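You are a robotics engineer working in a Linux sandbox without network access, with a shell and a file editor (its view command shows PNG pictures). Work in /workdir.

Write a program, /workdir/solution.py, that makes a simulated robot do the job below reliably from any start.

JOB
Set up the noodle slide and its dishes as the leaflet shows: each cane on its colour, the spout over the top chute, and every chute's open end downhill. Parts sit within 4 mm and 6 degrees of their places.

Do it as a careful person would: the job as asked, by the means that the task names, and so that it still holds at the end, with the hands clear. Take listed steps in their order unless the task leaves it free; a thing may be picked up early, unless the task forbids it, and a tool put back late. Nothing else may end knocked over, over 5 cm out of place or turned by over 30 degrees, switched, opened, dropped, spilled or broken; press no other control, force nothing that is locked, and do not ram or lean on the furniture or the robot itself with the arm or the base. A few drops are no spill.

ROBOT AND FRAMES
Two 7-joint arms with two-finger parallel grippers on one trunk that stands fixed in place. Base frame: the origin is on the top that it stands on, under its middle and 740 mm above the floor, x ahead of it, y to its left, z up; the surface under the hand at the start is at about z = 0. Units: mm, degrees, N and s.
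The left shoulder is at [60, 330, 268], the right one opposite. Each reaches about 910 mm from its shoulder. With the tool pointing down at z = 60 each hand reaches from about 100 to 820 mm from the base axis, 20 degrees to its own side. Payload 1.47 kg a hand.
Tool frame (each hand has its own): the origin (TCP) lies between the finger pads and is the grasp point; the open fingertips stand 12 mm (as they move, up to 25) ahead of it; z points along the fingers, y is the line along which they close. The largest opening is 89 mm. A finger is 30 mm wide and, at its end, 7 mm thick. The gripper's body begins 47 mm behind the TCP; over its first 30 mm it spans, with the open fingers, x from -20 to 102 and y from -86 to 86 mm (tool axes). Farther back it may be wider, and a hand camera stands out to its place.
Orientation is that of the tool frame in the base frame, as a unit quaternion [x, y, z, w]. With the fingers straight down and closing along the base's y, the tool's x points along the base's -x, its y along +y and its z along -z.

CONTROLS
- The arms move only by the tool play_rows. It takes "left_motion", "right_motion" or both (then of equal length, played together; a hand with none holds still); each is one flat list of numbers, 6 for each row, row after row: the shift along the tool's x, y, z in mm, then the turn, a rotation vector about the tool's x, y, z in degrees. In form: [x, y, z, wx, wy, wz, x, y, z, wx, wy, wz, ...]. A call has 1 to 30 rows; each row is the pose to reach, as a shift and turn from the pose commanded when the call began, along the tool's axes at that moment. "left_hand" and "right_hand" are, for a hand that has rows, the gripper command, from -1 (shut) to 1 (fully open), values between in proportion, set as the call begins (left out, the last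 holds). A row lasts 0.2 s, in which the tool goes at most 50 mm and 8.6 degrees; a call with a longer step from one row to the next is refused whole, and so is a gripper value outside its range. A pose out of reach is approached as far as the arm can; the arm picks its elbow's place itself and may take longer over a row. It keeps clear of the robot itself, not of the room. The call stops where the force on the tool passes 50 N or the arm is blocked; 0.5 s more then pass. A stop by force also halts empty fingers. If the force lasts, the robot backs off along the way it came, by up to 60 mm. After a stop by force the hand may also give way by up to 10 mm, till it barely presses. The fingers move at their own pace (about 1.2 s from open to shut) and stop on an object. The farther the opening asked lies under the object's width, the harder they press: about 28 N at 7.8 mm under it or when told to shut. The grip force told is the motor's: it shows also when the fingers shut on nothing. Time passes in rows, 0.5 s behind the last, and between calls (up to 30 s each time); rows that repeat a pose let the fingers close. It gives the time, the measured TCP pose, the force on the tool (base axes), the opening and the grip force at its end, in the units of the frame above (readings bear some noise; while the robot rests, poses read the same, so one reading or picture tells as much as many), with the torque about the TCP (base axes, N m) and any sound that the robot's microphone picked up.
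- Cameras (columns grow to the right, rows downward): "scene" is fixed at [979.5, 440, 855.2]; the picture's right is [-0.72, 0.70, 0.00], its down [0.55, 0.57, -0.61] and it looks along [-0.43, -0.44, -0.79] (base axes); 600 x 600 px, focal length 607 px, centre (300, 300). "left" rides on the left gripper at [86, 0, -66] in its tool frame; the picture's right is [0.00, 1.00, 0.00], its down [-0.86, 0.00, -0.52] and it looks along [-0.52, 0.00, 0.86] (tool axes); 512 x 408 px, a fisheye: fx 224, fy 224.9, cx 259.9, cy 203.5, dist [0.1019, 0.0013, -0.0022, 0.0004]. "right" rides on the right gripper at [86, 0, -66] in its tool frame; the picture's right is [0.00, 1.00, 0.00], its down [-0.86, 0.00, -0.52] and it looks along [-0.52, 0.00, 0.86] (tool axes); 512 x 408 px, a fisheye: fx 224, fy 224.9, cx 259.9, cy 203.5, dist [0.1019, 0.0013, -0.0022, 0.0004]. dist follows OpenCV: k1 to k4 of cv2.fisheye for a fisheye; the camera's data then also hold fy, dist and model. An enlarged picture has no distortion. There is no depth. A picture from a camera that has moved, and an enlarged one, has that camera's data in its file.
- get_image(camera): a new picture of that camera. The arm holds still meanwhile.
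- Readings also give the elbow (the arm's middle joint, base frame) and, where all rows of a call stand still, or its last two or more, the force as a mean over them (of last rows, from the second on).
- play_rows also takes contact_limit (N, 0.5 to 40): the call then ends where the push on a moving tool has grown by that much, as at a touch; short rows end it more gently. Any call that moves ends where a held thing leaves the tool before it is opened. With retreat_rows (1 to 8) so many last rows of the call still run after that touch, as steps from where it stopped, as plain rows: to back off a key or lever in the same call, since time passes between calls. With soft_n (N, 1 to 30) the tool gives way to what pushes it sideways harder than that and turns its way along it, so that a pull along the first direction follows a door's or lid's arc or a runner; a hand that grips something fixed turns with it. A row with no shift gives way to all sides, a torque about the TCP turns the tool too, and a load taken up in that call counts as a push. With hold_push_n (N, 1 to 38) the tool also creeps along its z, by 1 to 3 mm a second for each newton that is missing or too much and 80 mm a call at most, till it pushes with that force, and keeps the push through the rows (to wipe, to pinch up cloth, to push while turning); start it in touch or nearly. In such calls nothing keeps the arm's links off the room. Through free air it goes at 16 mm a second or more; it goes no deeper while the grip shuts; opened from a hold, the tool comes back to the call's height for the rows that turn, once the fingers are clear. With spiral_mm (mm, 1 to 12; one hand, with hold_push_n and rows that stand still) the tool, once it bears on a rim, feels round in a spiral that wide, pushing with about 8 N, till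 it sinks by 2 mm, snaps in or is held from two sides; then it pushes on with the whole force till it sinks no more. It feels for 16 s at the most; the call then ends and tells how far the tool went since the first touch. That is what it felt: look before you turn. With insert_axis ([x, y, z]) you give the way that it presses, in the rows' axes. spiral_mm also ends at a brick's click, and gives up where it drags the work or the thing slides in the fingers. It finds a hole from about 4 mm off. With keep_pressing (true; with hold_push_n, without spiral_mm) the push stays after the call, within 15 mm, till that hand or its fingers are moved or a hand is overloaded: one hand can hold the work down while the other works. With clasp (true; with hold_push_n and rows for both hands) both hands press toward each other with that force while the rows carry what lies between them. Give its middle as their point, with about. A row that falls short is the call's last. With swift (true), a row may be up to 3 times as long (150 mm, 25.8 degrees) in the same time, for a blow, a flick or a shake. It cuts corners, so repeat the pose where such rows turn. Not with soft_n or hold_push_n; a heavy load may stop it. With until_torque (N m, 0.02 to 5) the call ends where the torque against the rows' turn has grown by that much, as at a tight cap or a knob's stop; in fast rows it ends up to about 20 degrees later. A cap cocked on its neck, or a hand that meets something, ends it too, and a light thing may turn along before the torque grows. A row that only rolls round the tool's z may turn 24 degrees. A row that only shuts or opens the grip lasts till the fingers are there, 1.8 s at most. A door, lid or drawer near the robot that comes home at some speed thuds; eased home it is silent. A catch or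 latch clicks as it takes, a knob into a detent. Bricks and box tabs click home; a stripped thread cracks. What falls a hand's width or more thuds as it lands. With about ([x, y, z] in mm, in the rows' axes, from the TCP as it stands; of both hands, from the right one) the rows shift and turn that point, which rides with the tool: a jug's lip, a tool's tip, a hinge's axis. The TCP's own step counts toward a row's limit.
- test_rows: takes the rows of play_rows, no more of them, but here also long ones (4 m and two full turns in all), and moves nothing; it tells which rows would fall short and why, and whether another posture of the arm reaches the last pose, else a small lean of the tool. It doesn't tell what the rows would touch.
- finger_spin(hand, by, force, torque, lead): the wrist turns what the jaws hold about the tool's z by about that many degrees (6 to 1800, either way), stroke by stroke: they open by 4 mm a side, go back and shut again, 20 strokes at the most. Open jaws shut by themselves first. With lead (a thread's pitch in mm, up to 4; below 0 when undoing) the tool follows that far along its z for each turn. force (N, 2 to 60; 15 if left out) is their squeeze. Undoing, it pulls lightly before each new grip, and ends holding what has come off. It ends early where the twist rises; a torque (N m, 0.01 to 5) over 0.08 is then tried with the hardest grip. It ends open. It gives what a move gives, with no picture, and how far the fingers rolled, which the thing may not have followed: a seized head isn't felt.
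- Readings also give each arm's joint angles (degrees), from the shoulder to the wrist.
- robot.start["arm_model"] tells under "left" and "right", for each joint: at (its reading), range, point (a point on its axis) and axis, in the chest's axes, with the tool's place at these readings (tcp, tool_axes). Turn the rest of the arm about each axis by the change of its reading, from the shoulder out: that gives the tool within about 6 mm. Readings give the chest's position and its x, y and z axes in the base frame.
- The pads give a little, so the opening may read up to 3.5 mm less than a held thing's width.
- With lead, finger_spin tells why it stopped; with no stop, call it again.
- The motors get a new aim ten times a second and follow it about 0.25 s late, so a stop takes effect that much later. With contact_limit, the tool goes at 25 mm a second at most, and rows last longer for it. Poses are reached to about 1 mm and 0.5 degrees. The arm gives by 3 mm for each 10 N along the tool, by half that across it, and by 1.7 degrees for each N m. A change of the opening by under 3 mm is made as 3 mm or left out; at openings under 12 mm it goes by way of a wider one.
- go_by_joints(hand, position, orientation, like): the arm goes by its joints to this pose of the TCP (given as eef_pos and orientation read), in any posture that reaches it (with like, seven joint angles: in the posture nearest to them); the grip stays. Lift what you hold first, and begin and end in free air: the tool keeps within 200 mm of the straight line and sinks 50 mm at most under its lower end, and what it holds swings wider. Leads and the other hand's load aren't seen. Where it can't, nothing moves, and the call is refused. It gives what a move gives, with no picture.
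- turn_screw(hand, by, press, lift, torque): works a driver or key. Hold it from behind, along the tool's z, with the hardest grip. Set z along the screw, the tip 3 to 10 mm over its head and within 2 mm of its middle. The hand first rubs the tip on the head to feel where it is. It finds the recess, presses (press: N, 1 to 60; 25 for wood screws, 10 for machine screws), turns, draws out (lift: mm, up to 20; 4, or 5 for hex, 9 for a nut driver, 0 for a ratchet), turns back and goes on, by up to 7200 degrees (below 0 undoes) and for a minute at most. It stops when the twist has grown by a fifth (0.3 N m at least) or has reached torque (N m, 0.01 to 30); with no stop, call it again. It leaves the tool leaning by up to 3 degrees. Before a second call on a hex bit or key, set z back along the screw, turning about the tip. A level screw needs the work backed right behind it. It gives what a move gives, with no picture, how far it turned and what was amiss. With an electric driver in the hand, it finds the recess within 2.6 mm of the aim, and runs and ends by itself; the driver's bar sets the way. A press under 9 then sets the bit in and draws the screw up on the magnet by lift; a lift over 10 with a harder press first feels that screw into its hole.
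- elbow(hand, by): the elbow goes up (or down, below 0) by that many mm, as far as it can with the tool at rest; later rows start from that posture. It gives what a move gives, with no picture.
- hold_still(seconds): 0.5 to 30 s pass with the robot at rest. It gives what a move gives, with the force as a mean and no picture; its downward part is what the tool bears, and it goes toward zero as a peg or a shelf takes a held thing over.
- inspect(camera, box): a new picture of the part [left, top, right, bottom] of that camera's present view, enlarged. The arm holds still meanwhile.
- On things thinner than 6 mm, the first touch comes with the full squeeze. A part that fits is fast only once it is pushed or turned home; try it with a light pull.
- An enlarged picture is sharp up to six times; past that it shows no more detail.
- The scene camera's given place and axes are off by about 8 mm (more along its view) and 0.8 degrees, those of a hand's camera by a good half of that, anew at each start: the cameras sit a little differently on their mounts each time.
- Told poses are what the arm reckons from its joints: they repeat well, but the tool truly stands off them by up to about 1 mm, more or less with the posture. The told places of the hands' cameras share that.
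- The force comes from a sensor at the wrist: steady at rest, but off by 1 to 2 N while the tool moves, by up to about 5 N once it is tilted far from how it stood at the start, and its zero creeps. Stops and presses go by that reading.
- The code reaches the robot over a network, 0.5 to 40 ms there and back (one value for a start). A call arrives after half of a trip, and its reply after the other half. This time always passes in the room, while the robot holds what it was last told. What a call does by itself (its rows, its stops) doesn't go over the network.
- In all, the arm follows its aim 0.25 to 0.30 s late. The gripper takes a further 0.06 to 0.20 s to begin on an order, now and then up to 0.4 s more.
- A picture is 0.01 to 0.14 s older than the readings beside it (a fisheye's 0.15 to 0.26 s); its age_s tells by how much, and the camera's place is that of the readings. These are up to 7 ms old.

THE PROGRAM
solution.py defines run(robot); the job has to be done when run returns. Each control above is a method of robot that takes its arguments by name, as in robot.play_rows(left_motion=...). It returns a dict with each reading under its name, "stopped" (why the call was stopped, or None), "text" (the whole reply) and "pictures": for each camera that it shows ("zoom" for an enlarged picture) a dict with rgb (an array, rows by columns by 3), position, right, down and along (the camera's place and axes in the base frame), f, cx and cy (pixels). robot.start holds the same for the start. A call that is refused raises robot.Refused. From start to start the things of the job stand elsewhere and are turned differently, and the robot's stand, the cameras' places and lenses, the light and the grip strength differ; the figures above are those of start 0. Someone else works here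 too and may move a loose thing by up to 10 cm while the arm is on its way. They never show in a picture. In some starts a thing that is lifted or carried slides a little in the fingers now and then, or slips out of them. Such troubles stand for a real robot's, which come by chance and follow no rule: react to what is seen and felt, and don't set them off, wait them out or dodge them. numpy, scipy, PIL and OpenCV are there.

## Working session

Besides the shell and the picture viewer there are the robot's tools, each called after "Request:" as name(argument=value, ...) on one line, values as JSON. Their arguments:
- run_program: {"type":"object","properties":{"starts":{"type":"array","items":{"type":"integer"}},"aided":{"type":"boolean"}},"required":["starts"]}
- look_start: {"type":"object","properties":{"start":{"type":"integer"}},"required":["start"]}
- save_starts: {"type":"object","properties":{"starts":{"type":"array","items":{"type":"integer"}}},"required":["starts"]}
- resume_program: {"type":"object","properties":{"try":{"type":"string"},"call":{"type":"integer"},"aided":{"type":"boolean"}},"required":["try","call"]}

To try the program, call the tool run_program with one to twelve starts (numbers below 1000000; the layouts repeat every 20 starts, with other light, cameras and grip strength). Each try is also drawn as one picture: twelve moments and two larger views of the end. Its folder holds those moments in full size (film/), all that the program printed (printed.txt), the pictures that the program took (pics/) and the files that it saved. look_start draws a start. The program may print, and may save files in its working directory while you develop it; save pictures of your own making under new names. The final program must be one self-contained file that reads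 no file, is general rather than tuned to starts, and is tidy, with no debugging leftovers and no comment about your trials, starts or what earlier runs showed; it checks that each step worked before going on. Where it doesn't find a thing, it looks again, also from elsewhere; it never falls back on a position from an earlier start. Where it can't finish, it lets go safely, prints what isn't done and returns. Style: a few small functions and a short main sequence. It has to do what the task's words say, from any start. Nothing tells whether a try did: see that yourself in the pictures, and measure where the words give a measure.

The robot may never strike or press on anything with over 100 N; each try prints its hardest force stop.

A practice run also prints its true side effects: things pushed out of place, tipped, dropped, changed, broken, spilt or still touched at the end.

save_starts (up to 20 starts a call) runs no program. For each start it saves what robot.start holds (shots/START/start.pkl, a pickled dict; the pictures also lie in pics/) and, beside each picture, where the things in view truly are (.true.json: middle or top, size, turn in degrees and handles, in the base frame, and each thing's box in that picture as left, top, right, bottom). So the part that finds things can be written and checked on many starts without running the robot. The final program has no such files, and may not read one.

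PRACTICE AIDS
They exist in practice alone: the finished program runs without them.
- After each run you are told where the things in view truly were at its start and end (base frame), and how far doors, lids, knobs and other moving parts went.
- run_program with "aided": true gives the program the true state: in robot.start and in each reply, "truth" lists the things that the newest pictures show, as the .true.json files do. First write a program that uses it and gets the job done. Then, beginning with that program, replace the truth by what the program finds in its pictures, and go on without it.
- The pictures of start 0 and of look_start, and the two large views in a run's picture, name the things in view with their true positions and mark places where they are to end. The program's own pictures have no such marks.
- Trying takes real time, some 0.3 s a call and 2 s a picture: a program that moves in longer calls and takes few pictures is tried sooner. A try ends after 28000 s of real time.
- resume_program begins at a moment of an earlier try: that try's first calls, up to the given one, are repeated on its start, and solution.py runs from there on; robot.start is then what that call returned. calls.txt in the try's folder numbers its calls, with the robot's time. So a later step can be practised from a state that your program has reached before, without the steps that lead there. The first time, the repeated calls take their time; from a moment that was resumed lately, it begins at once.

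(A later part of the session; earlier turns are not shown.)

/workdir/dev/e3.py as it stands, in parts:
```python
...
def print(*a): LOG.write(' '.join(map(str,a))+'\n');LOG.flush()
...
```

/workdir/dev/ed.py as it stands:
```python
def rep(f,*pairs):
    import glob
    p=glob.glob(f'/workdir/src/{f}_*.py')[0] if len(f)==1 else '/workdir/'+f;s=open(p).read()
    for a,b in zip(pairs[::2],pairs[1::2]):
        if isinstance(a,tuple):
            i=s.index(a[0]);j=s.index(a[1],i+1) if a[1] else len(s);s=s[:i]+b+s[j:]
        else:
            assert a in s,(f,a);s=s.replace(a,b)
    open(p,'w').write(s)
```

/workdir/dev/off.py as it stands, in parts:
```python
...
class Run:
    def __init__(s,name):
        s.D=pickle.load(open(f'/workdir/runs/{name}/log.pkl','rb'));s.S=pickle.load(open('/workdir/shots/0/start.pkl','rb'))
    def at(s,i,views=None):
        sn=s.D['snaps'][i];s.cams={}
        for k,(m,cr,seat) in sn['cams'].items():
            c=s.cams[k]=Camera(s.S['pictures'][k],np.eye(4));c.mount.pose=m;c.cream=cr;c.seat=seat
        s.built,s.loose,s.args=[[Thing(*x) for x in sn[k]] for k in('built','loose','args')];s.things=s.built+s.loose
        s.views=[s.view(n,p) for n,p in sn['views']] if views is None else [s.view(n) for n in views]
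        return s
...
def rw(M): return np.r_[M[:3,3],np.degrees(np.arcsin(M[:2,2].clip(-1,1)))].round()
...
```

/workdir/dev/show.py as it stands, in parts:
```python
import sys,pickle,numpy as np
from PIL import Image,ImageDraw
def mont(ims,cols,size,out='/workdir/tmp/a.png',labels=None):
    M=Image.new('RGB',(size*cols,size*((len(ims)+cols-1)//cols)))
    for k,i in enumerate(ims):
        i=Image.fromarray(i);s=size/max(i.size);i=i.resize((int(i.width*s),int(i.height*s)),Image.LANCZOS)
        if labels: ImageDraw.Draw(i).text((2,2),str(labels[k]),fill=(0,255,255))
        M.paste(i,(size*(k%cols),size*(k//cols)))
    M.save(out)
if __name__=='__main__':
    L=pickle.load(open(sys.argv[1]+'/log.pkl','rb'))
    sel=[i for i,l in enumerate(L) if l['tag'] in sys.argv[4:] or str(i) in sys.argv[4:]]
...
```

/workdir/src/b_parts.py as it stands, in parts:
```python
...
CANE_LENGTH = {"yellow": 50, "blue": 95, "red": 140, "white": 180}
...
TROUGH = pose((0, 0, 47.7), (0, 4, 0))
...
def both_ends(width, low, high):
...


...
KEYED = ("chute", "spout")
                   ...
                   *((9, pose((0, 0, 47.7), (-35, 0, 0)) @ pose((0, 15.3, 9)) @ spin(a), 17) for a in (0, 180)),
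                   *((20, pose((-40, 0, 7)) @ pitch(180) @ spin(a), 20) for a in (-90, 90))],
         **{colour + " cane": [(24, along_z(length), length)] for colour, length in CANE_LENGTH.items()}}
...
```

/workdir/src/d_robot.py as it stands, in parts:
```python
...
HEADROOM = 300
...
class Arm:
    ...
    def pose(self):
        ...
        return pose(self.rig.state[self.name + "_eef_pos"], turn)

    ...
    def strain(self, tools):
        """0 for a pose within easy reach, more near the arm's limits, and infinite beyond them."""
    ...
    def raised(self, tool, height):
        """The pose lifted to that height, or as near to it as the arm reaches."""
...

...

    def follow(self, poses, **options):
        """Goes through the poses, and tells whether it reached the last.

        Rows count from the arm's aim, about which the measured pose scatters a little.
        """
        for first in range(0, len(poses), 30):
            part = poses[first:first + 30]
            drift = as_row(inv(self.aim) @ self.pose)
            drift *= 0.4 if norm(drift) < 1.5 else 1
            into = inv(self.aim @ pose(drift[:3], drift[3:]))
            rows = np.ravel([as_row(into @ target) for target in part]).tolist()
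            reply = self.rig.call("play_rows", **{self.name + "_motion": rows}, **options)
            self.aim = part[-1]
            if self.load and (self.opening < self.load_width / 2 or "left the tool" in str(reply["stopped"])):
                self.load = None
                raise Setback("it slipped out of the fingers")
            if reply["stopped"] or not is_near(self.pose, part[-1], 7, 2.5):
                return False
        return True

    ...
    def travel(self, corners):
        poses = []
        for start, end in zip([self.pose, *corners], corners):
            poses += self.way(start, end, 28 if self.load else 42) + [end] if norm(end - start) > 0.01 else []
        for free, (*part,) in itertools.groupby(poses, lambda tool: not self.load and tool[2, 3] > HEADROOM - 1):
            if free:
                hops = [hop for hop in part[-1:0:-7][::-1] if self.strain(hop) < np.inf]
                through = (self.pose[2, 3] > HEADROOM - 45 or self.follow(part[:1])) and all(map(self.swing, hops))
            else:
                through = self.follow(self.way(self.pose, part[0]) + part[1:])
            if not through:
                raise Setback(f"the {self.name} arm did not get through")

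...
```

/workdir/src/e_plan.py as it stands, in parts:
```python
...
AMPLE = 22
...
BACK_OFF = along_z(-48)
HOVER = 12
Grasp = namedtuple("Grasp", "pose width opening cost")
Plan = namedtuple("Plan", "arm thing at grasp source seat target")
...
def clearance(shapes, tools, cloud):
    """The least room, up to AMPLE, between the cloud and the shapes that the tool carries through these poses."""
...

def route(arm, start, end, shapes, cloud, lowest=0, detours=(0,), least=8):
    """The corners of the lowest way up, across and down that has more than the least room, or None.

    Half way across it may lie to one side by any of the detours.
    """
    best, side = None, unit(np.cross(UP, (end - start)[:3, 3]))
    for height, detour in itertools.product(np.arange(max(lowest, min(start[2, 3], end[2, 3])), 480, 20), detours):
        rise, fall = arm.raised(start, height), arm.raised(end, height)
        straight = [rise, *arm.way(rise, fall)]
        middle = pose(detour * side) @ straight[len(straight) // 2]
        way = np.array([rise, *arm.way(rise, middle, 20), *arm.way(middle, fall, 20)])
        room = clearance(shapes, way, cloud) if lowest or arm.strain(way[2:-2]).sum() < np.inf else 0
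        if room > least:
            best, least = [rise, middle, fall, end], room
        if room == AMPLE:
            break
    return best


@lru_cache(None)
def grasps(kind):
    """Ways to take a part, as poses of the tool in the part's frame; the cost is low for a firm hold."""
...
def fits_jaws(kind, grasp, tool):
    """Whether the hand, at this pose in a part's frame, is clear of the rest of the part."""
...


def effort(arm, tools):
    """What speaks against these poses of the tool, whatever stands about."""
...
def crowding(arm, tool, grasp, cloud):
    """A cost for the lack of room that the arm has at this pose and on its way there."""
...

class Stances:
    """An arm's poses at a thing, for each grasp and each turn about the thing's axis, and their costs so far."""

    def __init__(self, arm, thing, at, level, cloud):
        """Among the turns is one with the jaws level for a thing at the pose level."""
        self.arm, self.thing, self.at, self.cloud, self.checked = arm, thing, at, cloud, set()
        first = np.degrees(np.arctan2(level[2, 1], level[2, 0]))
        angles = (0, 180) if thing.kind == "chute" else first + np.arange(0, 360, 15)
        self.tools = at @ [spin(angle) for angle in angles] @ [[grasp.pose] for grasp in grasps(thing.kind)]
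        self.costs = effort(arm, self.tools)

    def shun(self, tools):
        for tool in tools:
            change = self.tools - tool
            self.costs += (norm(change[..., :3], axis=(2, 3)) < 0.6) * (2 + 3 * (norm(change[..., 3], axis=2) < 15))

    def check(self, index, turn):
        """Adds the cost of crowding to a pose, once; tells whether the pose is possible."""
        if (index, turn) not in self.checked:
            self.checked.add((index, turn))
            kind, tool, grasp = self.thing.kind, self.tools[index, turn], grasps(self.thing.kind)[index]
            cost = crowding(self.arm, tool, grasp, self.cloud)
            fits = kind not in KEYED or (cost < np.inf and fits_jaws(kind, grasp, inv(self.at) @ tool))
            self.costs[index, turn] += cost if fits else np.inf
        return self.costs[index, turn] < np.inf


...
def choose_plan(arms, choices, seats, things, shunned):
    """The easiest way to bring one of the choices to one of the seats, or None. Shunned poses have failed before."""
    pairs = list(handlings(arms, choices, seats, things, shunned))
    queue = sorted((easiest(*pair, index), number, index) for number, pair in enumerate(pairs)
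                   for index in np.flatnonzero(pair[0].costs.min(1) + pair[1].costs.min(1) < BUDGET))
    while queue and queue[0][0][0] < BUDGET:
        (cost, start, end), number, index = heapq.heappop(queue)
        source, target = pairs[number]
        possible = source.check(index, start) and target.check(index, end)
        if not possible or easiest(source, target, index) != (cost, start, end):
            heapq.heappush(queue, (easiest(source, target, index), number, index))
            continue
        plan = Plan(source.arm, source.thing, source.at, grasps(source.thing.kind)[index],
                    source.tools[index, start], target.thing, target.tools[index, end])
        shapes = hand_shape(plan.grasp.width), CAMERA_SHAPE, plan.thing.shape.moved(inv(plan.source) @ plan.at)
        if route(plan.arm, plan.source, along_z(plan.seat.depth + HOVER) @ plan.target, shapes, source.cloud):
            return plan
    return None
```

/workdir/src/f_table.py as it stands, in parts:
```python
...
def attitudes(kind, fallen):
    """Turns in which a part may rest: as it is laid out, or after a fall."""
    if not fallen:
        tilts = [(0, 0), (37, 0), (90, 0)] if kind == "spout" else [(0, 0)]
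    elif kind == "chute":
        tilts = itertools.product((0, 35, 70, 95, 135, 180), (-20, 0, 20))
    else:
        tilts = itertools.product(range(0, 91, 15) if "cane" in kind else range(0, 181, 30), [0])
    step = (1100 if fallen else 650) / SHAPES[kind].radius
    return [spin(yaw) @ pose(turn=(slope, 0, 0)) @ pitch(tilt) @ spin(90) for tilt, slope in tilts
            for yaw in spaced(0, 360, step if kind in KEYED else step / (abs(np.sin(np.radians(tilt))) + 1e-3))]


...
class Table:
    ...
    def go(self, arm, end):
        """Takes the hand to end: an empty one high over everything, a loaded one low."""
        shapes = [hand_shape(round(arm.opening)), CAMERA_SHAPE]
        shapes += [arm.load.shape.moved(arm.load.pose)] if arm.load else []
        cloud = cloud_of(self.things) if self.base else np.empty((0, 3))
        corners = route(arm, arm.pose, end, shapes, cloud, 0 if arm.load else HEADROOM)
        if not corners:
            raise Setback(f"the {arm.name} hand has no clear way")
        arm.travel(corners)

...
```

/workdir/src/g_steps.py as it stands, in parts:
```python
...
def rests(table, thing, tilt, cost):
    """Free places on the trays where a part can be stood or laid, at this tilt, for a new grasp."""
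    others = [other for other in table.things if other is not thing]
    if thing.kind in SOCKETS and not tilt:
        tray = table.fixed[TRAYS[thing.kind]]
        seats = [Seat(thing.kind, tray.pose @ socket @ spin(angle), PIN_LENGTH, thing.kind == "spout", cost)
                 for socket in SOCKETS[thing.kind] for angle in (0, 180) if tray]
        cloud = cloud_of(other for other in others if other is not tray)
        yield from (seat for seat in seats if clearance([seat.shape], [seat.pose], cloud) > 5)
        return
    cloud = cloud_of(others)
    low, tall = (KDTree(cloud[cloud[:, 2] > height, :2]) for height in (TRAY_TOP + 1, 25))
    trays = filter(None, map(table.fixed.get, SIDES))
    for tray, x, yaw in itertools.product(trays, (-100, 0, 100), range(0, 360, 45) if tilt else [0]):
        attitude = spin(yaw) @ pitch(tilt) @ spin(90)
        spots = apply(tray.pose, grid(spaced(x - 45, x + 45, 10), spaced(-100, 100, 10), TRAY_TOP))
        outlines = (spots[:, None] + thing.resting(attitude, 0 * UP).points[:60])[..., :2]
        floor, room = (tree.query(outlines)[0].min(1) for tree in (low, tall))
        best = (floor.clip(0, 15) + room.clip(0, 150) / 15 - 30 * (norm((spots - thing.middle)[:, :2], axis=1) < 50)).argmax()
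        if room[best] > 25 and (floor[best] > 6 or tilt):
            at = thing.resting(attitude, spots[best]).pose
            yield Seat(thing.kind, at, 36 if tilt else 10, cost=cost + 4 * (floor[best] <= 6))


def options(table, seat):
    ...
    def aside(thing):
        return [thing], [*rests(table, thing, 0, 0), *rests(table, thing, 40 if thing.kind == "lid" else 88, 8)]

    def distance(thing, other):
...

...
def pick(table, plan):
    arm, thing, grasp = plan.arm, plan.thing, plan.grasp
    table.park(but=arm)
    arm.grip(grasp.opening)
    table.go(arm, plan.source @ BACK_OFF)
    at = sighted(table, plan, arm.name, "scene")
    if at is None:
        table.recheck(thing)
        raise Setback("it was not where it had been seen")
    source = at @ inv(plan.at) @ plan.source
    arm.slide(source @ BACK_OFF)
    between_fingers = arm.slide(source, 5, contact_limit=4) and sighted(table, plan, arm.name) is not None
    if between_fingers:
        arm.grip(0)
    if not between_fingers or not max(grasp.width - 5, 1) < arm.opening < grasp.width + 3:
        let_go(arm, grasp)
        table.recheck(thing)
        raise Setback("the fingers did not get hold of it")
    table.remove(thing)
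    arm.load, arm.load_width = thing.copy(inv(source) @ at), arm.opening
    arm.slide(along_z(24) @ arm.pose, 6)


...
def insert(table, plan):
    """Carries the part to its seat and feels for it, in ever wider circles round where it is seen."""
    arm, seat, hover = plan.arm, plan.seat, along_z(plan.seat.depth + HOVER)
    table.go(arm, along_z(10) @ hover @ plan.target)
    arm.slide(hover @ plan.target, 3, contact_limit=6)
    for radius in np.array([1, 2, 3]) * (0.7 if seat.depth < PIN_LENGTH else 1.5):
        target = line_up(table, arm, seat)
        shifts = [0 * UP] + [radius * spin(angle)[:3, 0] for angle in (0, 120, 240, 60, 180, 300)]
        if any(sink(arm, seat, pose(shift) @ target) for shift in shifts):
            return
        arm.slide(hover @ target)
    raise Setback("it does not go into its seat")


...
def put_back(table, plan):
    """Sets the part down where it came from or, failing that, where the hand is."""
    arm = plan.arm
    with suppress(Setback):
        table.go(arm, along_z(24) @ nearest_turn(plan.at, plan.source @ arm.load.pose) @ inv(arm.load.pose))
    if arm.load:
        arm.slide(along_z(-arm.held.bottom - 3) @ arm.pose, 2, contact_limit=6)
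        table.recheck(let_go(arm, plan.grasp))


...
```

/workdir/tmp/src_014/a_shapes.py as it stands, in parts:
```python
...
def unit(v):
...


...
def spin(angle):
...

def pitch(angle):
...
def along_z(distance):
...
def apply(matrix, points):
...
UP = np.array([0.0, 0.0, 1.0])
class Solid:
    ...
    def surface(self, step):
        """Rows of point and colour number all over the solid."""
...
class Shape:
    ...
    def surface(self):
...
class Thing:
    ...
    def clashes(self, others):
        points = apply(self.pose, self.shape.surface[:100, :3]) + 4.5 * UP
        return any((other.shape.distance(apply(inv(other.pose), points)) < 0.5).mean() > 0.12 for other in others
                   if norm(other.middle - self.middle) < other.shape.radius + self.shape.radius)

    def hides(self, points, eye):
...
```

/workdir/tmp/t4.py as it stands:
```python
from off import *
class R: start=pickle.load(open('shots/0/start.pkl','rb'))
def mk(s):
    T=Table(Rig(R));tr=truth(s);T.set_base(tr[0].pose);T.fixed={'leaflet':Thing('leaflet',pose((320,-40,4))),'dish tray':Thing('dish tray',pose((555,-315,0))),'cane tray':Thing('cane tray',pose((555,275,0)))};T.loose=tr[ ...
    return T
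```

```bash
cd /workdir && ./py - <<'E'
from ed import rep
rep('e',('def route(','@lru_cache'),'''def route(arm, start, end, shapes, cloud, lowest=0, detours=(0,), least=8):
    """The corners of a low, roomy way up, across and down that has more than the least room, or None.

    Half way across it may lie to one side by any of the detours.
    """
    best, best_merit, side = None, -np.inf, unit(np.cross(UP, (end - start)[:3, 3]))
    for height, detour in itertools.product(np.arange(max(lowest, min(start[2, 3], end[2, 3])), 480, 20), detours):
        drawback = height / 6 + abs(detour) / 40
        if AMPLE - drawback > best_merit:
            rise, fall = arm.raised(start, height), arm.raised(end, height)
            straight = [rise, *arm.way(rise, fall)]
            corners = [rise, pose(detour * side) @ straight[len(straight) // 2], fall] if detour else [rise, fall]
            way = np.array([rise, *arm.path(corners, 20)])
            room = clearance(shapes, way, cloud) if lowest or arm.strain(way[2:-3]).sum() < np.inf else 0
            if room > least and room - drawback > best_merit:
                best, best_merit = [*corners, end], room - drawback
    return best


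''',
'HOVER = 12\n','HOVER, LIFT = 12, 24\n',
'''    def __init__(self, arm, thing, at, level, cloud):
        """Among the turns is one with the jaws level for a thing at the pose level."""
        self.arm, self.thing, self.at, self.cloud, self.checked = arm, thing, at, cloud, set()
''','''    def __init__(self, arm, thing, at, level, cloud):
        """Among the turns is one with the jaws level for a thing at the pose level."""
        self.arm, self.thing, self.at, self.cloud, self.checked = arm, thing, at, cloud, set()
''',
'self.costs = effort(arm, self.tools)','self.costs = effort(arm, self.tools) + arm.strain(along_z(45) @ self.tools).clip(0, 6) / 2',
'''            cost = crowding(self.arm, tool, grasp, self.cloud)
            fits = kind not in KEYED or (cost < np.inf and fits_jaws(kind, grasp, inv(self.at) @ tool))
            self.costs[index, turn] += cost if fits else np.inf
''','''            cost = crowding(self.arm, tool, grasp, self.cloud)
            fits = cost < np.inf and (kind not in KEYED or fits_jaws(kind, grasp, inv(self.at) @ tool))
            self.costs[index, turn] += cost + 3 * is_blind(self.arm, tool, self.at, self.cloud) if fits else np.inf
''',
'class Stances:','''def is_blind(arm, tool, at, cloud):
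    """Whether something stands between the hand's camera and the foot of a part lifted from the pose at."""
    eye = (tool @ arm.rig.cameras[arm.name].seat)[:3, 3]
    sight_line = np.linspace(eye, at[:3, 3], 40)[:-5] + (LIFT + HOVER) * UP
    return KDTree(sight_line).query(cloud[cloud[:, 2] > sight_line[:, 2].min()], distance_upper_bound=9)[0].min() < 9


class Stances:''',
'if route(plan.arm, plan.source, along_z(plan.seat.depth + HOVER) @ plan.target, shapes, source.cloud):',
'''lifted, over_seat = along_z(LIFT) @ plan.source, along_z(plan.seat.depth + LIFT) @ plan.target
        if route(plan.arm, lifted, over_seat, shapes, source.cloud):''')
rep('d','''    def follow(self, poses''','''    def path(self, corners, step):
        legs = [(start, end) for start, end in zip(corners, corners[1:]) if norm(end - start) > 0.01]
        return [tool for start, end in legs for tool in (*self.way(start, end, step), end)]

    def follow(self, poses''',
'''        poses = []
        for start, end in zip([self.pose, *corners], corners):
            poses += self.way(start, end, 28 if self.load else 42) + [end] if norm(end - start) > 0.01 else []
''','''        poses = self.path([self.pose, *corners], 28 if self.load else 42)
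''')
rep('f','corners = route(arm, arm.pose, end, shapes, cloud, 0 if arm.load else HEADROOM)','''lowest, detours = (0, (0, 60, -60, 120, -120)) if arm.load else (HEADROOM, (0,))
        corners = route(arm, arm.pose, end, shapes, cloud, lowest, detours, least=4)''',
'(-20, 0, 20))','(-40, -20, 0, 20, 40))')
rep('a','''        points = apply(self.pose, self.shape.surface[:100, :3]) + 4.5 * UP
        return any((other.shape.distance(apply(inv(other.pose), points)) < 0.5).mean() > 0.12 for other in others
                   if norm(other.middle - self.middle) < other.shape.radius + self.shape.radius)
''','''        """Whether the thing would be inside one of the others, or be the double of one."""
        points = apply(self.pose, self.shape.surface[:100, :3]) + 4.5 * UP
        for other in others:
            if norm(other.middle - self.middle) < other.shape.radius + self.shape.radius:
                apart = np.sort(other.shape.distance(apply(inv(other.pose), points)))
                if apart[12] < 0.5 or (other.kind == self.kind and apart[45] < 7):
                    return True
        return False
''')
rep('b','''for a in (-90, 90))],''','''for a in (-90, 90)),
                   *((24, TROUGH @ pose((-78, y, -8.2), (-4.5 * y, 0, 0)), 40) for y in (-20, 20))],''')
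rep('g','along_z(24) @ arm.pose','along_z(LIFT) @ arm.pose','along_z(24) @ nearest','along_z(LIFT) @ nearest',
'table.go(arm, along_z(10) @ hover @ plan.target)','table.go(arm, along_z(seat.depth + LIFT) @ plan.target)',
'40 if thing.kind == "lid" else 88','88 if "cane" in thing.kind else 72',
'cost=cost + 4 * (floor[best] <= 6))','cost=cost + 4 * (floor[best] <= 6) + 5 * at[0, 2] * ("cane" not in thing.kind))')
E
./py - <<'E'
from off import *
for g in grasps('chute'):
    if g.width==24 and g.opening>40:print(rw(g.pose),g.pose[:3,2].round(2),'%.1f'%g.cost)
E
./py tmp/t14.py 014_start11 318; ./py tmp/t14.py 014_start8 150 | tail -2
```

```text
[-78. -35.  45.   0.  90.] [ 0.  1. -0.] 6.7
[-78. -34.  45.   0.  90.] [ 0.  1. -0.] 6.0
[-78. -29.  45.   0.  90.] [ 0.  1. -0.] 4.0
[-78. -25.  45.   0.  90.] [ 0.  1. -0.] 3.2
[-78. -17.  45.   0.  90.] [ 0.  1. -0.] 2.4
[-78. -19.  45.   0.  90.] [ 0.  1. -0.] 2.4
[-78.  -7.  45.   0.  90.] [ 0.  1. -0.] 2.4
[-76. -34.  45. -10.  80.] [-0.17  0.98  0.01] 6.0
[-81. -34.  45.  10.  80.] [ 0.17  0.98 -0.01] 6.0
[-75. -33.  45. -10.  80.] [-0.17  0.98  0.01] 5.5
[-82. -33.  45.  10.  80.] [ 0.17  0.98 -0.01] 5.5
[-75. -28.  45. -10.  80.] [-0.17  0.98  0.01] 3.8
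[-82. -28.  45.  10.  80.] [ 0.17  0.98 -0.01] 3.8
[-76. -24.  45. -10.  80.] [-0.17  0.98  0.01] 3.0
[-81. -24.  45.  10.  80.] [ 0.17  0.98 -0.01] 3.0
[-77. -16.  45. -10.  80.] [-0.17  0.98  0.01] 2.4
[-80. -16.  45.  10.  80.] [ 0.17  0.98 -0.01] 2.4
[-75. -18.  45. -10.  80.] [-0.17  0.98  0.01] 2.4
[-82. -18.  45.  10.  80.] [ 0.17  0.98 -0.01] 2.4
[-77.  -6.  45. -10.  80.] [-0.17  0.98  0.01] 2.4
[-80.  -6.  45.  10.  80.] [ 0.17  0.98 -0.01] 2.4
[-73. -34.  45. -20.  70.] [-0.34  0.94  0.02] 6.0
[-84. -34.  45.  20.  70.] [ 0.34  0.94 -0.02] 6.0
[-72. -32.  45. -20.  70.] [-0.34  0.94  0.02] 5.5
[-85. -32.  45.  20.  70.] [ 0.34  0.94 -0.02] 5.5
[-72. -27.  45. -20.  70.] [-0.34  0.94  0.02] 3.8
[-85. -27.  45.  20.  70.] [ 0.34  0.94 -0.02] 3.8
[-73. -24.  45. -20.  70.] [-0.34  0.94  0.02] 3.0
[-83. -24.  45.  20.  70.] [ 0.34  0.94 -0.02] 3.0
[-75. -16.  45. -20.  70.] [-0.34  0.94  0.02] 2.4
[-82. -16.  45.  20.  70.] [ 0.34  0.94 -0.02] 2.4
[-72. -17.  45. -20.  70.] [-0.34  0.94  0.02] 2.4
[-85. -17.  45.  20.  70.] [ 0.34  0.94 -0.02] 2.4
[-76.  -6.  45. -20.  70.] [-0.34  0.94  0.02] 2.4
[-81.  -6.  45.  20.  70.] [ 0.34  0.94 -0.02] 2.4
[-87. -32.  46.  30.  60.] [ 0.5   0.87 -0.03] 5.5
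[-70. -32.  44. -30.  60.] [-0.5   0.87  0.03] 5.5
[-88. -31.  46.  30.  60.] [ 0.5   0.87 -0.03] 5.5
[-69. -31.  44. -30.  60.] [-0.5   0.87  0.03] 5.5
[-88. -26.  46.  30.  60.] [ 0.5   0.87 -0.03] 3.8
[-69. -26.  44. -30.  60.] [-0.5   0.87  0.03] 3.8
[-86. -23.  45.  30.  60.] [ 0.5   0.87 -0.03] 2.9
[-71. -23.  44. -30.  60.] [-0.5   0.87  0.03] 2.9
[-84. -15.  45.  30.  60.] [ 0.5   0.87 -0.03] 2.4
[-73. -15.  45. -30.  60.] [-0.5   0.87  0.03] 2.4
[-88. -16.  46.  30.  60.] [ 0.5   0.87 -0.03] 2.4
[-69. -16.  44. -30.  60.] [-0.5   0.87  0.03] 2.4
[-82.  -6.  45.  30.  60.] [ 0.5   0.87 -0.03] 2.4
[-75.  -6.  45. -30.  60.] [-0.5   0.87  0.03] 2.4
[-97. -27.  46.  30.  60.] [ 0.5   0.87 -0.03] 6.0
[-60. -27.  44. -30.  60.] [-0.5   0.87  0.03] 6.0
[-97.  -7.  46.  30.  60.] [ 0.5   0.87 -0.03] 3.8
[-68. -31.  44. -40.  50.] [-0.64  0.77  0.04] 5.0
[-89. -31.  46.  40.  50.] [ 0.64  0.77 -0.04] 5.0
[-66. -29.  44. -40.  50.] [-0.64  0.77  0.04] 5.0
[-90. -29.  46.  40.  50.] [ 0.64  0.77 -0.04] 5.0
[-66. -24.  44. -40.  50.] [-0.64  0.77  0.04] 3.5
[-90. -24.  46.  40.  50.] [ 0.64  0.77 -0.04] 3.5
[-69. -21.  44. -40.  50.] [-0.64  0.77  0.04] 2.6
[-88. -21.  46.  40.  50.] [ 0.64  0.77 -0.04] 2.6
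[-72. -14.  44. -40.  50.] [-0.64  0.77  0.04] 2.4
[-85. -14.  45.  40.  50.] [ 0.64  0.77 -0.04] 2.4
[-66. -14.  44. -40.  50.] [-0.64  0.77  0.04] 2.4
[-90. -14.  46.  40.  50.] [ 0.64  0.77 -0.04] 2.4
[-74.  -5.  45. -40.  50.] [-0.64  0.77  0.04] 2.4
[-83.  -5.  45.  40.  50.] [ 0.64  0.77 -0.04] 2.4
[-99. -20.  46.  40.  50.] [ 0.64  0.77 -0.04] 4.3
[-99.   0.  46.  40.  50.] [ 0.64  0.77 -0.04] 4.3
[-58. -25.  44. -40.  50.] [-0.64  0.77  0.04] 6.0
[-99. -25.  46.  40.  50.] [ 0.64  0.77 -0.04] 6.0
[-66. -29.  44. -50.  40.] [-0.76  0.64  0.05] 4.3
[-91. -29.  46.  50.  40.] [ 0.76  0.64 -0.05] 4.3
[-64. -27.  44. -50.  40.] [-0.76  0.64  0.05] 4.3
[-93. -27.  46.  50.  40.] [ 0.76  0.64 -0.05] 4.3
[-64. -22.  44. -50.  40.] [-0.76  0.64  0.05] 3.2
[-93. -22.  46.  50.  40.] [ 0.76  0.64 -0.05] 3.2
[-67. -19.  44. -50.  40.] [-0.76  0.64  0.05] 2.4
[-90. -19.  46.  50.  40.] [ 0.76  0.64 -0.05] 2.4
[-86. -13.  46.  50.  40.] [ 0.76  0.64 -0.05] 2.4
[-93. -12.  46.  50.  40.] [ 0.76  0.64 -0.05] 2.4
[-83.  -4.  45.  50.  40.] [ 0.76  0.64 -0.05] 2.4
[-100.  -13.   46.   50.   40.] [ 0.76  0.64 -0.05] 4.6
[-100.    7.   46.   50.   40.] [ 0.76  0.64 -0.05] 4.6
[-100.  -18.   46.   50.   40.] [ 0.76  0.64 -0.05] 4.6
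[-93. -26.  46.  60.  30.] [ 0.86  0.5  -0.06] 3.3
[-94. -24.  46.  60.  30.] [ 0.86  0.5  -0.06] 3.5
[-94. -19.  46.  60.  30.] [ 0.86  0.5  -0.06] 2.9
[-91. -17.  46.  60.  30.] [ 0.86  0.5  -0.06] 2.4
[-88. -11.  46.  60.  30.] [ 0.86  0.5  -0.06] 2.4
[-94.  -9.  46.  60.  30.] [ 0.86  0.5  -0.06] 2.4
[-84.  -3.  45.  60.  30.] [ 0.86  0.5  -0.06] 2.4
[-100.   -8.   46.   60.   30.] [ 0.86  0.5  -0.06] 3.8
[-100.   12.   46.   60.   30.] [ 0.86  0.5  -0.06] 4.6
[-100.  -13.   46.   60.   30.] [ 0.86  0.5  -0.06] 3.8
[-94. -22.  46.  74.  15.] [ 0.96  0.26 -0.07] 3.5
[-96. -20.  46.  74.  15.] [ 0.96  0.26 -0.07] 3.0
[-96. -15.  46.  74.  15.] [ 0.96  0.26 -0.07] 2.4
[-92. -14.  46.  74.  15.] [ 0.96  0.26 -0.07] 2.4
[-89.  -9.  46.  74.  15.] [ 0.96  0.26 -0.07] 2.4
[-96.  -5.  46.  74.  15.] [ 0.96  0.26 -0.07] 2.4
[-85.  -2.  45.  74.  15.] [ 0.96  0.26 -0.07] 2.4
[-99.  -1.  46.  74.  15.] [ 0.96  0.26 -0.07] 2.4
[-99.  19.  46.  74.  15.] [ 0.96  0.26 -0.07] 5.5
[-99.  -6.  46.  74.  15.] [ 0.96  0.26 -0.07] 2.4
[-95. -18.  46.  86.  -0.] [ 1.   -0.   -0.07] 3.8
[-97. -15.  46.  86.  -0.] [ 1.   -0.   -0.07] 3.2
[-97. -10.  46.  86.  -0.] [ 1.   -0.   -0.07] 2.5
[-93. -10.  46.  86.  -0.] [ 1.   -0.   -0.07] 2.5
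[-89.  -6.  46.  86.  -0.] [ 1.   -0.   -0.07] 2.4
[-97.   0.  46.  86.  -0.] [ 1.   -0.   -0.07] 2.4
[-85.   0.  45.  86.  -0.] [ 1.   -0.   -0.07] 2.4
[-96.   5.  46.  86.  -0.] [ 1.   -0.   -0.07] 2.4
[-96.  25.  46.  86.  -0.] [ 1.   -0.   -0.07] 6.0
[-96.   0.  46.  86.  -0.] [ 1.   -0.   -0.07] 2.4
[-78.  35.  45.   0. -90.] [ 0. -1. -0.] 6.7
[-78.  34.  45.   0. -90.] [ 0. -1. -0.] 6.0
[-78.  29.  45.   0. -90.] [ 0. -1. -0.] 4.0
[-78.  25.  45.   0. -90.] [ 0. -1. -0.] 3.2
[-78.  17.  45.   0. -90.] [ 0. -1. -0.] 2.4
[-78.  19.  45.   0. -90.] [ 0. -1. -0.] 2.4
[-78.   7.  45.   0. -90.] [ 0. -1. -0.] 2.4
[-76.  34.  45. -10. -80.] [-0.17 -0.98  0.01] 6.0
[-81.  34.  45.  10. -80.] [ 0.17 -0.98 -0.01] 6.0
[-75.  33.  45. -10. -80.] [-0.17 -0.98  0.01] 5.5
[-82.  33.  45.  10. -80.] [ 0.17 -0.98 -0.01] 5.5
[-75.  28.  45. -10. -80.] [-0.17 -0.98  0.01] 3.8
[-82.  28.  45.  10. -80.] [ 0.17 -0.98 -0.01] 3.8
[-76.  24.  45. -10. -80.] [-0.17 -0.98  0.01] 3.0
[-81.  24.  45.  10. -80.] [ 0.17 -0.98 -0.01] 3.0
[-77.  16.  45. -10. -80.] [-0.17 -0.98  0.01] 2.4
[-80.  16.  45.  10. -80.] [ 0.17 -0.98 -0.01] 2.4
[-75.  18.  45. -10. -80.] [-0.17 -0.98  0.01] 2.4
[-82.  18.  45.  10. -80.] [ 0.17 -0.98 -0.01] 2.4
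[-77.   6.  45. -10. -80.] [-0.17 -0.98  0.01] 2.4
[-80.   6.  45.  10. -80.] [ 0.17 -0.98 -0.01] 2.4
[-73.  34.  45. -20. -70.] [-0.34 -0.94  0.02] 6.0
[-84.  34.  45.  20. -70.] [ 0.34 -0.94 -0.02] 6.0
[-72.  32.  45. -20. -70.] [-0.34 -0.94  0.02] 5.5
[-85.  32.  45.  20. -70.] [ 0.34 -0.94 -0.02] 5.5
[-72.  27.  45. -20. -70.] [-0.34 -0.94  0.02] 3.8
[-85.  27.  45.  20. -70.] [ 0.34 -0.94 -0.02] 3.8
[-73.  24.  45. -20. -70.] [-0.34 -0.94  0.02] 3.0
[-83.  24.  45.  20. -70.] [ 0.34 -0.94 -0.02] 3.0
[-75.  16.  45. -20. -70.] [-0.34 -0.94  0.02] 2.4
[-82.  16.  45.  20. -70.] [ 0.34 -0.94 -0.02] 2.4
[-72.  17.  45. -20. -70.] [-0.34 -0.94  0.02] 2.4
[-85.  17.  45.  20. -70.] [ 0.34 -0.94 -0.02] 2.4
[-76.   6.  45. -20. -70.] [-0.34 -0.94  0.02] 2.4
[-81.   6.  45.  20. -70.] [ 0.34 -0.94 -0.02] 2.4
[-87.  32.  46.  30. -60.] [ 0.5  -0.87 -0.03] 5.5
[-70.  32.  44. -30. -60.] [-0.5  -0.87  0.03] 5.5
[-88.  31.  46.  30. -60.] [ 0.5  -0.87 -0.03] 5.5
[-69.  31.  44. -30. -60.] [-0.5  -0.87  0.03] 5.5
[-88.  26.  46.  30. -60.] [ 0.5  -0.87 -0.03] 3.8
[-69.  26.  44. -30. -60.] [-0.5  -0.87  0.03] 3.8
[-86.  23.  45.  30. -60.] [ 0.5  -0.87 -0.03] 2.9
[-71.  23.  44. -30. -60.] [-0.5  -0.87  0.03] 2.9
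[-84.  15.  45.  30. -60.] [ 0.5  -0.87 -0.03] 2.4
[-73.  15.  45. -30. -60.] [-0.5  -0.87  0.03] 2.4
[-88.  16.  46.  30. -60.] [ 0.5  -0.87 -0.03] 2.4
[-69.  16.  44. -30. -60.] [-0.5  -0.87  0.03] 2.4
[-82.   6.  45.  30. -60.] [ 0.5  -0.87 -0.03] 2.4
[-75.   6.  45. -30. -60.] [-0.5  -0.87  0.03] 2.4
[-97.  27.  46.  30. -60.] [ 0.5  -0.87 -0.03] 6.0
[-60.  27.  44. -30. -60.] [-0.5  -0.87  0.03] 6.0
[-97.   7.  46.  30. -60.] [ 0.5  -0.87 -0.03] 3.8
[-68.  31.  44. -40. -50.] [-0.64 -0.77  0.04] 5.0
[-89.  31.  46.  40. -50.] [ 0.64 -0.77 -0.04] 5.0
[-66.  29.  44. -40. -50.] [-0.64 -0.77  0.04] 5.0
[-90.  29.  46.  40. -50.] [ 0.64 -0.77 -0.04] 5.0
[-66.  24.  44. -40. -50.] [-0.64 -0.77  0.04] 3.5
[-90.  24.  46.  40. -50.] [ 0.64 -0.77 -0.04] 3.5
[-69.  21.  44. -40. -50.] [-0.64 -0.77  0.04] 2.6
[-88.  21.  46.  40. -50.] [ 0.64 -0.77 -0.04] 2.6
[-72.  14.  44. -40. -50.] [-0.64 -0.77  0.04] 2.4
[-85.  14.  45.  40. -50.] [ 0.64 -0.77 -0.04] 2.4
[-66.  14.  44. -40. -50.] [-0.64 -0.77  0.04] 2.4
[-90.  14.  46.  40. -50.] [ 0.64 -0.77 -0.04] 2.4
[-74.   5.  45. -40. -50.] [-0.64 -0.77  0.04] 2.4
[-83.   5.  45.  40. -50.] [ 0.64 -0.77 -0.04] 2.4
[-99.  20.  46.  40. -50.] [ 0.64 -0.77 -0.04] 4.3
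[-99.  -0.  46.  40. -50.] [ 0.64 -0.77 -0.04] 4.3
[-58.  25.  44. -40. -50.] [-0.64 -0.77  0.04] 6.0
[-99.  25.  46.  40. -50.] [ 0.64 -0.77 -0.04] 6.0
[-66.  29.  44. -50. -40.] [-0.76 -0.64  0.05] 4.3
[-91.  29.  46.  50. -40.] [ 0.76 -0.64 -0.05] 4.3
[-64.  27.  44. -50. -40.] [-0.76 -0.64  0.05] 4.3
[-93.  27.  46.  50. -40.] [ 0.76 -0.64 -0.05] 4.3
[-64.  22.  44. -50. -40.] [-0.76 -0.64  0.05] 3.2
[-93.  22.  46.  50. -40.] [ 0.76 -0.64 -0.05] 3.2
[-67.  19.  44. -50. -40.] [-0.76 -0.64  0.05] 2.4
[-90.  19.  46.  50. -40.] [ 0.76 -0.64 -0.05] 2.4
[-86.  13.  46.  50. -40.] [ 0.76 -0.64 -0.05] 2.4
[-93.  12.  46.  50. -40.] [ 0.76 -0.64 -0.05] 2.4
[-83.   4.  45.  50. -40.] [ 0.76 -0.64 -0.05] 2.4
[-100.   13.   46.   50.  -40.] [ 0.76 -0.64 -0.05] 4.6
[-100.   -7.   46.   50.  -40.] [ 0.76 -0.64 -0.05] 4.6
[-100.   18.   46.   50.  -40.] [ 0.76 -0.64 -0.05] 4.6
[-93.  26.  46.  60. -30.] [ 0.86 -0.5  -0.06] 3.3
[-94.  24.  46.  60. -30.] [ 0.86 -0.5  -0.06] 3.5
[-94.  19.  46.  60. -30.] [ 0.86 -0.5  -0.06] 2.9
[-91.  17.  46.  60. -30.] [ 0.86 -0.5  -0.06] 2.4
[-88.  11.  46.  60. -30.] [ 0.86 -0.5  -0.06] 2.4
[-94.   9.  46.  60. -30.] [ 0.86 -0.5  -0.06] 2.4
[-84.   3.  45.  60. -30.] [ 0.86 -0.5  -0.06] 2.4
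[-100.    8.   46.   60.  -30.] [ 0.86 -0.5  -0.06] 3.8
[-100.  -12.   46.   60.  -30.] [ 0.86 -0.5  -0.06] 4.6
[-100.   13.   46.   60.  -30.] [ 0.86 -0.5  -0.06] 3.8
[-94.  22.  46.  74. -15.] [ 0.96 -0.26 -0.07] 3.5
[-96.  20.  46.  74. -15.] [ 0.96 -0.26 -0.07] 3.0
[-96.  15.  46.  74. -15.] [ 0.96 -0.26 -0.07] 2.4
[-92.  14.  46.  74. -15.] [ 0.96 -0.26 -0.07] 2.4
[-89.   9.  46.  74. -15.] [ 0.96 -0.26 -0.07] 2.4
[-96.   5.  46.  74. -15.] [ 0.96 -0.26 -0.07] 2.4
[-85.   2.  45.  74. -15.] [ 0.96 -0.26 -0.07] 2.4
[-99.   1.  46.  74. -15.] [ 0.96 -0.26 -0.07] 2.4
[-99. -19.  46.  74. -15.] [ 0.96 -0.26 -0.07] 5.5
[-99.   6.  46.  74. -15.] [ 0.96 -0.26 -0.07] 2.4
[-95.  18.  46.  86.   0.] [ 1.    0.   -0.07] 3.8
[-97.  15.  46.  86.   0.] [ 1.    0.   -0.07] 3.2
[-97.  10.  46.  86.   0.] [ 1.    0.   -0.07] 2.5
[-93.  10.  46.  86.   0.] [ 1.    0.   -0.07] 2.5
[-89.   6.  46.  86.   0.] [ 1.    0.   -0.07] 2.4
[-97.  -0.  46.  86.   0.] [ 1.    0.   -0.07] 2.4
[-85.  -0.  45.  86.   0.] [ 1.    0.   -0.07] 2.4
[-96.  -5.  46.  86.   0.] [ 1.    0.   -0.07] 2.4
[-96. -25.  46.  86.   0.] [ 1.    0.   -0.07] 6.0
[-96.  -0.  46.  86.   0.] [ 1.    0.   -0.07] 2.4
left 410
   (22.0, 24, 46, 'rel', 91, 'e0.3', 'g6.0', 'c0.0', [649.0, 366.0, 59.0, 13.0, 9.0])
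   (22.0, 24, 46, 'rel', 91, 'e0.3', 'g5.5', 'c0.0', [650.0, 366.0, 58.0, 13.0, 9.0])
   (22.0, 24, 46, 'rel', 90, 'e0.1', 'g6.7', 'c0.0', [650.0, 369.0, 59.0, 12.0, -0.0])
   (22.0, 24, 46, 'rel', 90, 'e0.1', 'g6.0', 'c0.0', [650.0, 369.0, 58.0, 12.0, -0.0])
   (22.0, 24, 34, 'rel', 91, 'e0.3', 'g6.5', 'c0.0', [649.0, 366.0, 59.0, 13.0, 9.0])
   (22.0, 24, 34, 'rel', 90, 'e0.1', 'g7.2', 'c0.0', [650.0, 369.0, 59.0, 12.0, -0.0])
right 132
   (-3.1, 20, 42, 'rel', 150, 'e15.0', 'g6.0', 'cinf', [601.0, 254.0, 34.0, 71.0, -3.0])
   (-3.1, 20, 30, 'rel', 150, 'e15.0', 'g6.5', 'cinf', [601.0, 254.0, 34.0, 71.0, -3.0])
   (-3.4, 20, 42, 'rel', 140, 'e10.5', 'g5.0', 'cinf', [600.0, 254.0, 26.0, 61.0, -3.0])
   (-3.4, 20, 42, 'rel', 140, 'e10.4', 'g5.0', 'cinf', [601.0, 254.0, 27.0, 61.0, -3.0])
   (-3.4, 20, 42, 'rel', 130, 'e7.3', 'g4.3', 'cinf', [603.0, 254.0, 30.0, 51.0, -3.0])
   (-3.4, 20, 42, 'rel', 130, 'e7.3', 'g4.3', 'cinf', [601.0, 254.0, 28.0, 51.0, -3.0])
chute left w24/34 c4.2 [641. 216.  52.  11. -10.] r96 -> [569. 374.  54. -18.  10.] r270 seat c3.2447174185242327 lean 72 e0.3 c1.6 e0.5 c0.0
3.2949655055999756
lid right w40/62 c7.5 [ 672. -265.   37.  -12.    0.] r188 -> [ 527. -413.   38.  -32.   32.] r32 seat c4.637507440180213 lean 72 e0.2 c4.3 e2.8 c4.3
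4.887814998626709
```

```bash
cd /workdir && ./py - <<'E'
from ed import rep
rep('b','''    return [(width, along_z(high), high - low), (width, along_z(low) @ pitch(180), high - low)]''','''    return [Hold(width, along_z(high), high - low), Hold(width, along_z(low) @ pitch(180), high - low)]''',
('# Strips by which','CAMERA_SHAPE ='),'''# A strip by which jaws can take a part: the width there, a pose at its end, how far it runs down from that,
# and how much of it the fingers have to cover.
Hold = namedtuple("Hold", "width end length cover", defaults=[9])
HOLDS = {
    "basin": [Hold(6, pose((0, 45.3, 34)), 19, 15)],
    "basket": both_ends(80, 17, 44),
    "cup": both_ends(46, 0, 46),
    "pot": both_ends(38, 0, 32),
    "lid": [Hold(14, along_z(27), 15), *both_ends(40, 7, 12)],
    "chute": [Hold(40, along_z(52), 16),
              *(Hold(9, pose((0, 0, 47.7), (-35, 0, 0)) @ pose((0, 15.3, 9)) @ spin(a), 17, 15) for a in (0, 180)),
              *(Hold(20, pose((-40, 0, 7)) @ pitch(180) @ spin(a), 20) for a in (-90, 90)),
              *(Hold(24, TROUGH @ pose((-78, 20 * side, -8.2), (-90 * side, 0, 0)) @ spin(a), 40, 26)
                for side in (-1, 1) for a in (0, 180))],
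    "spout": both_ends(42, 12, 58),
    **{colour + " cane": [Hold(24, along_z(length), length)] for colour, length in CANE_LENGTH.items()},
}
''')
rep('e','for (width, end, length), tilt','for (width, end, length, cover), tilt','min(length, 15 if width < 10 else 9)','min(length, cover)')
E
(./py tmp/t6.py 1 14 8 11 14 > tmp/o1 &  ./py tmp/t6.py 2 30 > tmp/o2; wait; cut -c1-150 tmp/o1; grep -B1 -A0 FAIL tmp/o2; grep -c '^[0-9]' tmp/o2; grep -c '^ ' tmp/o2)
```

```text
9 11 chute [597. 292.  36.] lean 75 z 19.0
   10s chute left w24/34 c2.9 [572 370 58 -12 -12.] r277 -> [465 434 45 -19 5.] r219 seat c8.637507440180213 lean 72 e0.3 c0.0 e0.4 c0.9
   2s chute left w9/19 c4.5 [403 381 52 25 -25.] r187 -> [547 66 153 1 -35.] r19 seat c0 lean 0 e1.7 c0.0 e2.3 c0.0
7 11 chute [634. 122.  27.] lean 75 z 10.0
   4s chute left w40/62 c3.8 [539 225 62 -0 -0.] r282 -> [551 34 154 -0 -0.] r217 seat c0 lean 0 e0.0 c0.0 e0.0 c0.0
4 11 chute [609. 242.  39.] lean 90 z 19.0
   4s chute left w24/34 c2.9 [636 170 58 2 -10.] r114 -> [636 375 45 -18 10.] r270 seat c3.2447174185242327 lean 72 e0.1 c0.0 e0.5 c2.5
   5s chute left w24/34 c2.9 [636 375 45 -18 10.] r90 -> [620 191 45 -10 -18.] r190 seat c7.999999999999999 lean 72 e0.5 c2.5 e0.5 c2.8
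   3s chute left w24/34 c2.9 [620 191 45 -10 -18.] r190 -> [636 375 45 -18 10.] r90 seat c3.2447174185242327 lean 72 e0.5 c2.8 e0.5 c2.5
   4s chute left w24/34 c2.9 [636 375 45 -18 10.] r90 -> [620 191 45 -10 -18.] r190 seat c7.999999999999999 lean 72 e0.5 c2.5 e0.5 c2.8
18 11 chute [603. 156.  30.] lean 90 z 10.0
   1s chute left w9/31 c4.0 [612 179 53 -20 -48.] r158 -> [515 55 153 5 -35.] r27 seat c0 lean 0 e3.4 c2.6 e1.9 c0.0
3 14 chute [529. 300.  51.] lean 180 z 22.0
   FAIL no hand can take it 3s
13 8 chute [659.  95.  29.] lean 180 z 0.0
   4s chute left w40/50 c4.2 [565 260 54 -3 20.] r294 -> [ 434 -113 102 2 -20.] r139 seat c0 lean 0 e0.5 c1.1 e0.8 c0.0
2 11 chute [630. 289.  36.] lean 75 z 19.0
   5s chute left w40/62 c3.8 [539 275 62 -0 -0.] r277 -> [530 94 154 -0 0.] r203 seat c0 lean 0 e0.0 c0.2 e0.0 c0.0
1 8 chute [738. 144.  27.] lean 75 z 10.0
   3s chute left w24/34 c2.9 [673 193 49 -3 -17.] r147 -> [685 341 45 -17 -10.] r93 seat c7.244717418524233 lean 72 e0.3 c0.7 e1.3 c2.8
   3s chute left w24/34 c2.9 [685 341 45 -17 -10.] r273 -> [685 281 45 -17 -10.] r278 seat c7.244717418524233 lean 72 e1.3 c2.8 e1.2 c2.7
   3s chute left w24/34 c2.9 [685 281 45 -17 -10.] r278 -> [685 341 45 -17 -10.] r273 seat c7.244717418524233 lean 72 e1.2 c2.7 e1.3 c2.8
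   3s chute left w24/34 c2.9 [685 341 45 -17 -10.] r93 -> [685 281 45 -17 -10.] r98 seat c7.244717418524233 lean 72 e1.3 c2.8 e1.2 c2.7
19 11 chute [685. 155.  27.] lean 75 z 10.0
   3s chute left w24/34 c2.9 [626 109 49 -1 -19.] r226 -> [636 375 45 -18 10.] r90 seat c3.2447174185242327 lean 72 e0.4 c0.4 e0.5 c2.5
   1s chute left w9/19 c5.9 [629 303 51 36 -10.] r259 -> [652 272 60 34 10.] r112 seat c6 lean 0 e1.6 c2.2 e1.5 c0.0
   0s chute right w40/62 c3.8 [539 172 56 0 10.] r314 -> [ 596 -229 148 -10 0.] r192 seat c0 lean 0 e1.2 c0.0 e0.1 c0.0
0 11 chute [583. 117.  27.] lean 75 z 10.0
   1s chute left w9/31 c7.1 [586 135 55 -12 -41.] r189 -> [614 -41 152 35 16.] r136 seat c0 lean 0 e2.1 c2.0 e2.4 c0.0
5 8 chute [650. 138.  36.] lean 90 z 16.0
   4s chute right w24/46 c2.4 [568 135 55 10 -1.] r51 -> [ 605 -249 45 -17 -10.] r95 seat c3.2447174185242327 lean 72 e0.6 c1.4 e0.4 c2.2
   1s chute right w9/31 c13.5 [ 600 -345 50 18 60.] r34 -> [667 8 106 -18 59.] r120 seat c0 lean 0 e6.7 c1.5 e5.5 c0.0
19 11 chute [608. 124.  27.] lean 75 z 10.0
   4s chute left w24/34 c2.9 [623 197 49 -11 15.] r269 -> [636 375 45 -18 10.] r270 seat c3.2447174185242327 lean 72 e0.4 c0.4 e0.5 c2.5
   1s chute left w9/19 c5.9 [629 303 51 36 -10.] r259 -> [652 272 60 34 10.] r112 seat c6 lean 0 e1.6 c2.2 e1.5 c0.0
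   0s chute right w40/62 c3.8 [539 172 56 0 10.] r314 -> [ 596 -229 148 -10 0.] r192 seat c0 lean 0 e1.2 c0.0 e0.1 c0.0
8 11 chute [598. 120.  53.] lean 75 z 36.0
   1s chute right w9/19 c7.6 [593 102 81 7 43.] r51 -> [ 573 -145 152 16 35.] r184 seat c0 lean 0 e2.1 c5.7 e1.7 c0.0
2 11 chute [629. 250.  78.] lean 75 z 61.12461471557617
   1s chute left w40/62 c3.8 [631 279 86 -9 -73.] r165 -> [527 94 158 10 -1.] r24 seat c0 lean 0 e7.8 c0.3 e0.8 c0.0
14 14 chute [577. 238.  48.] lean 180 z 19.0
   FAIL no hand can take it 3s
30
36
```

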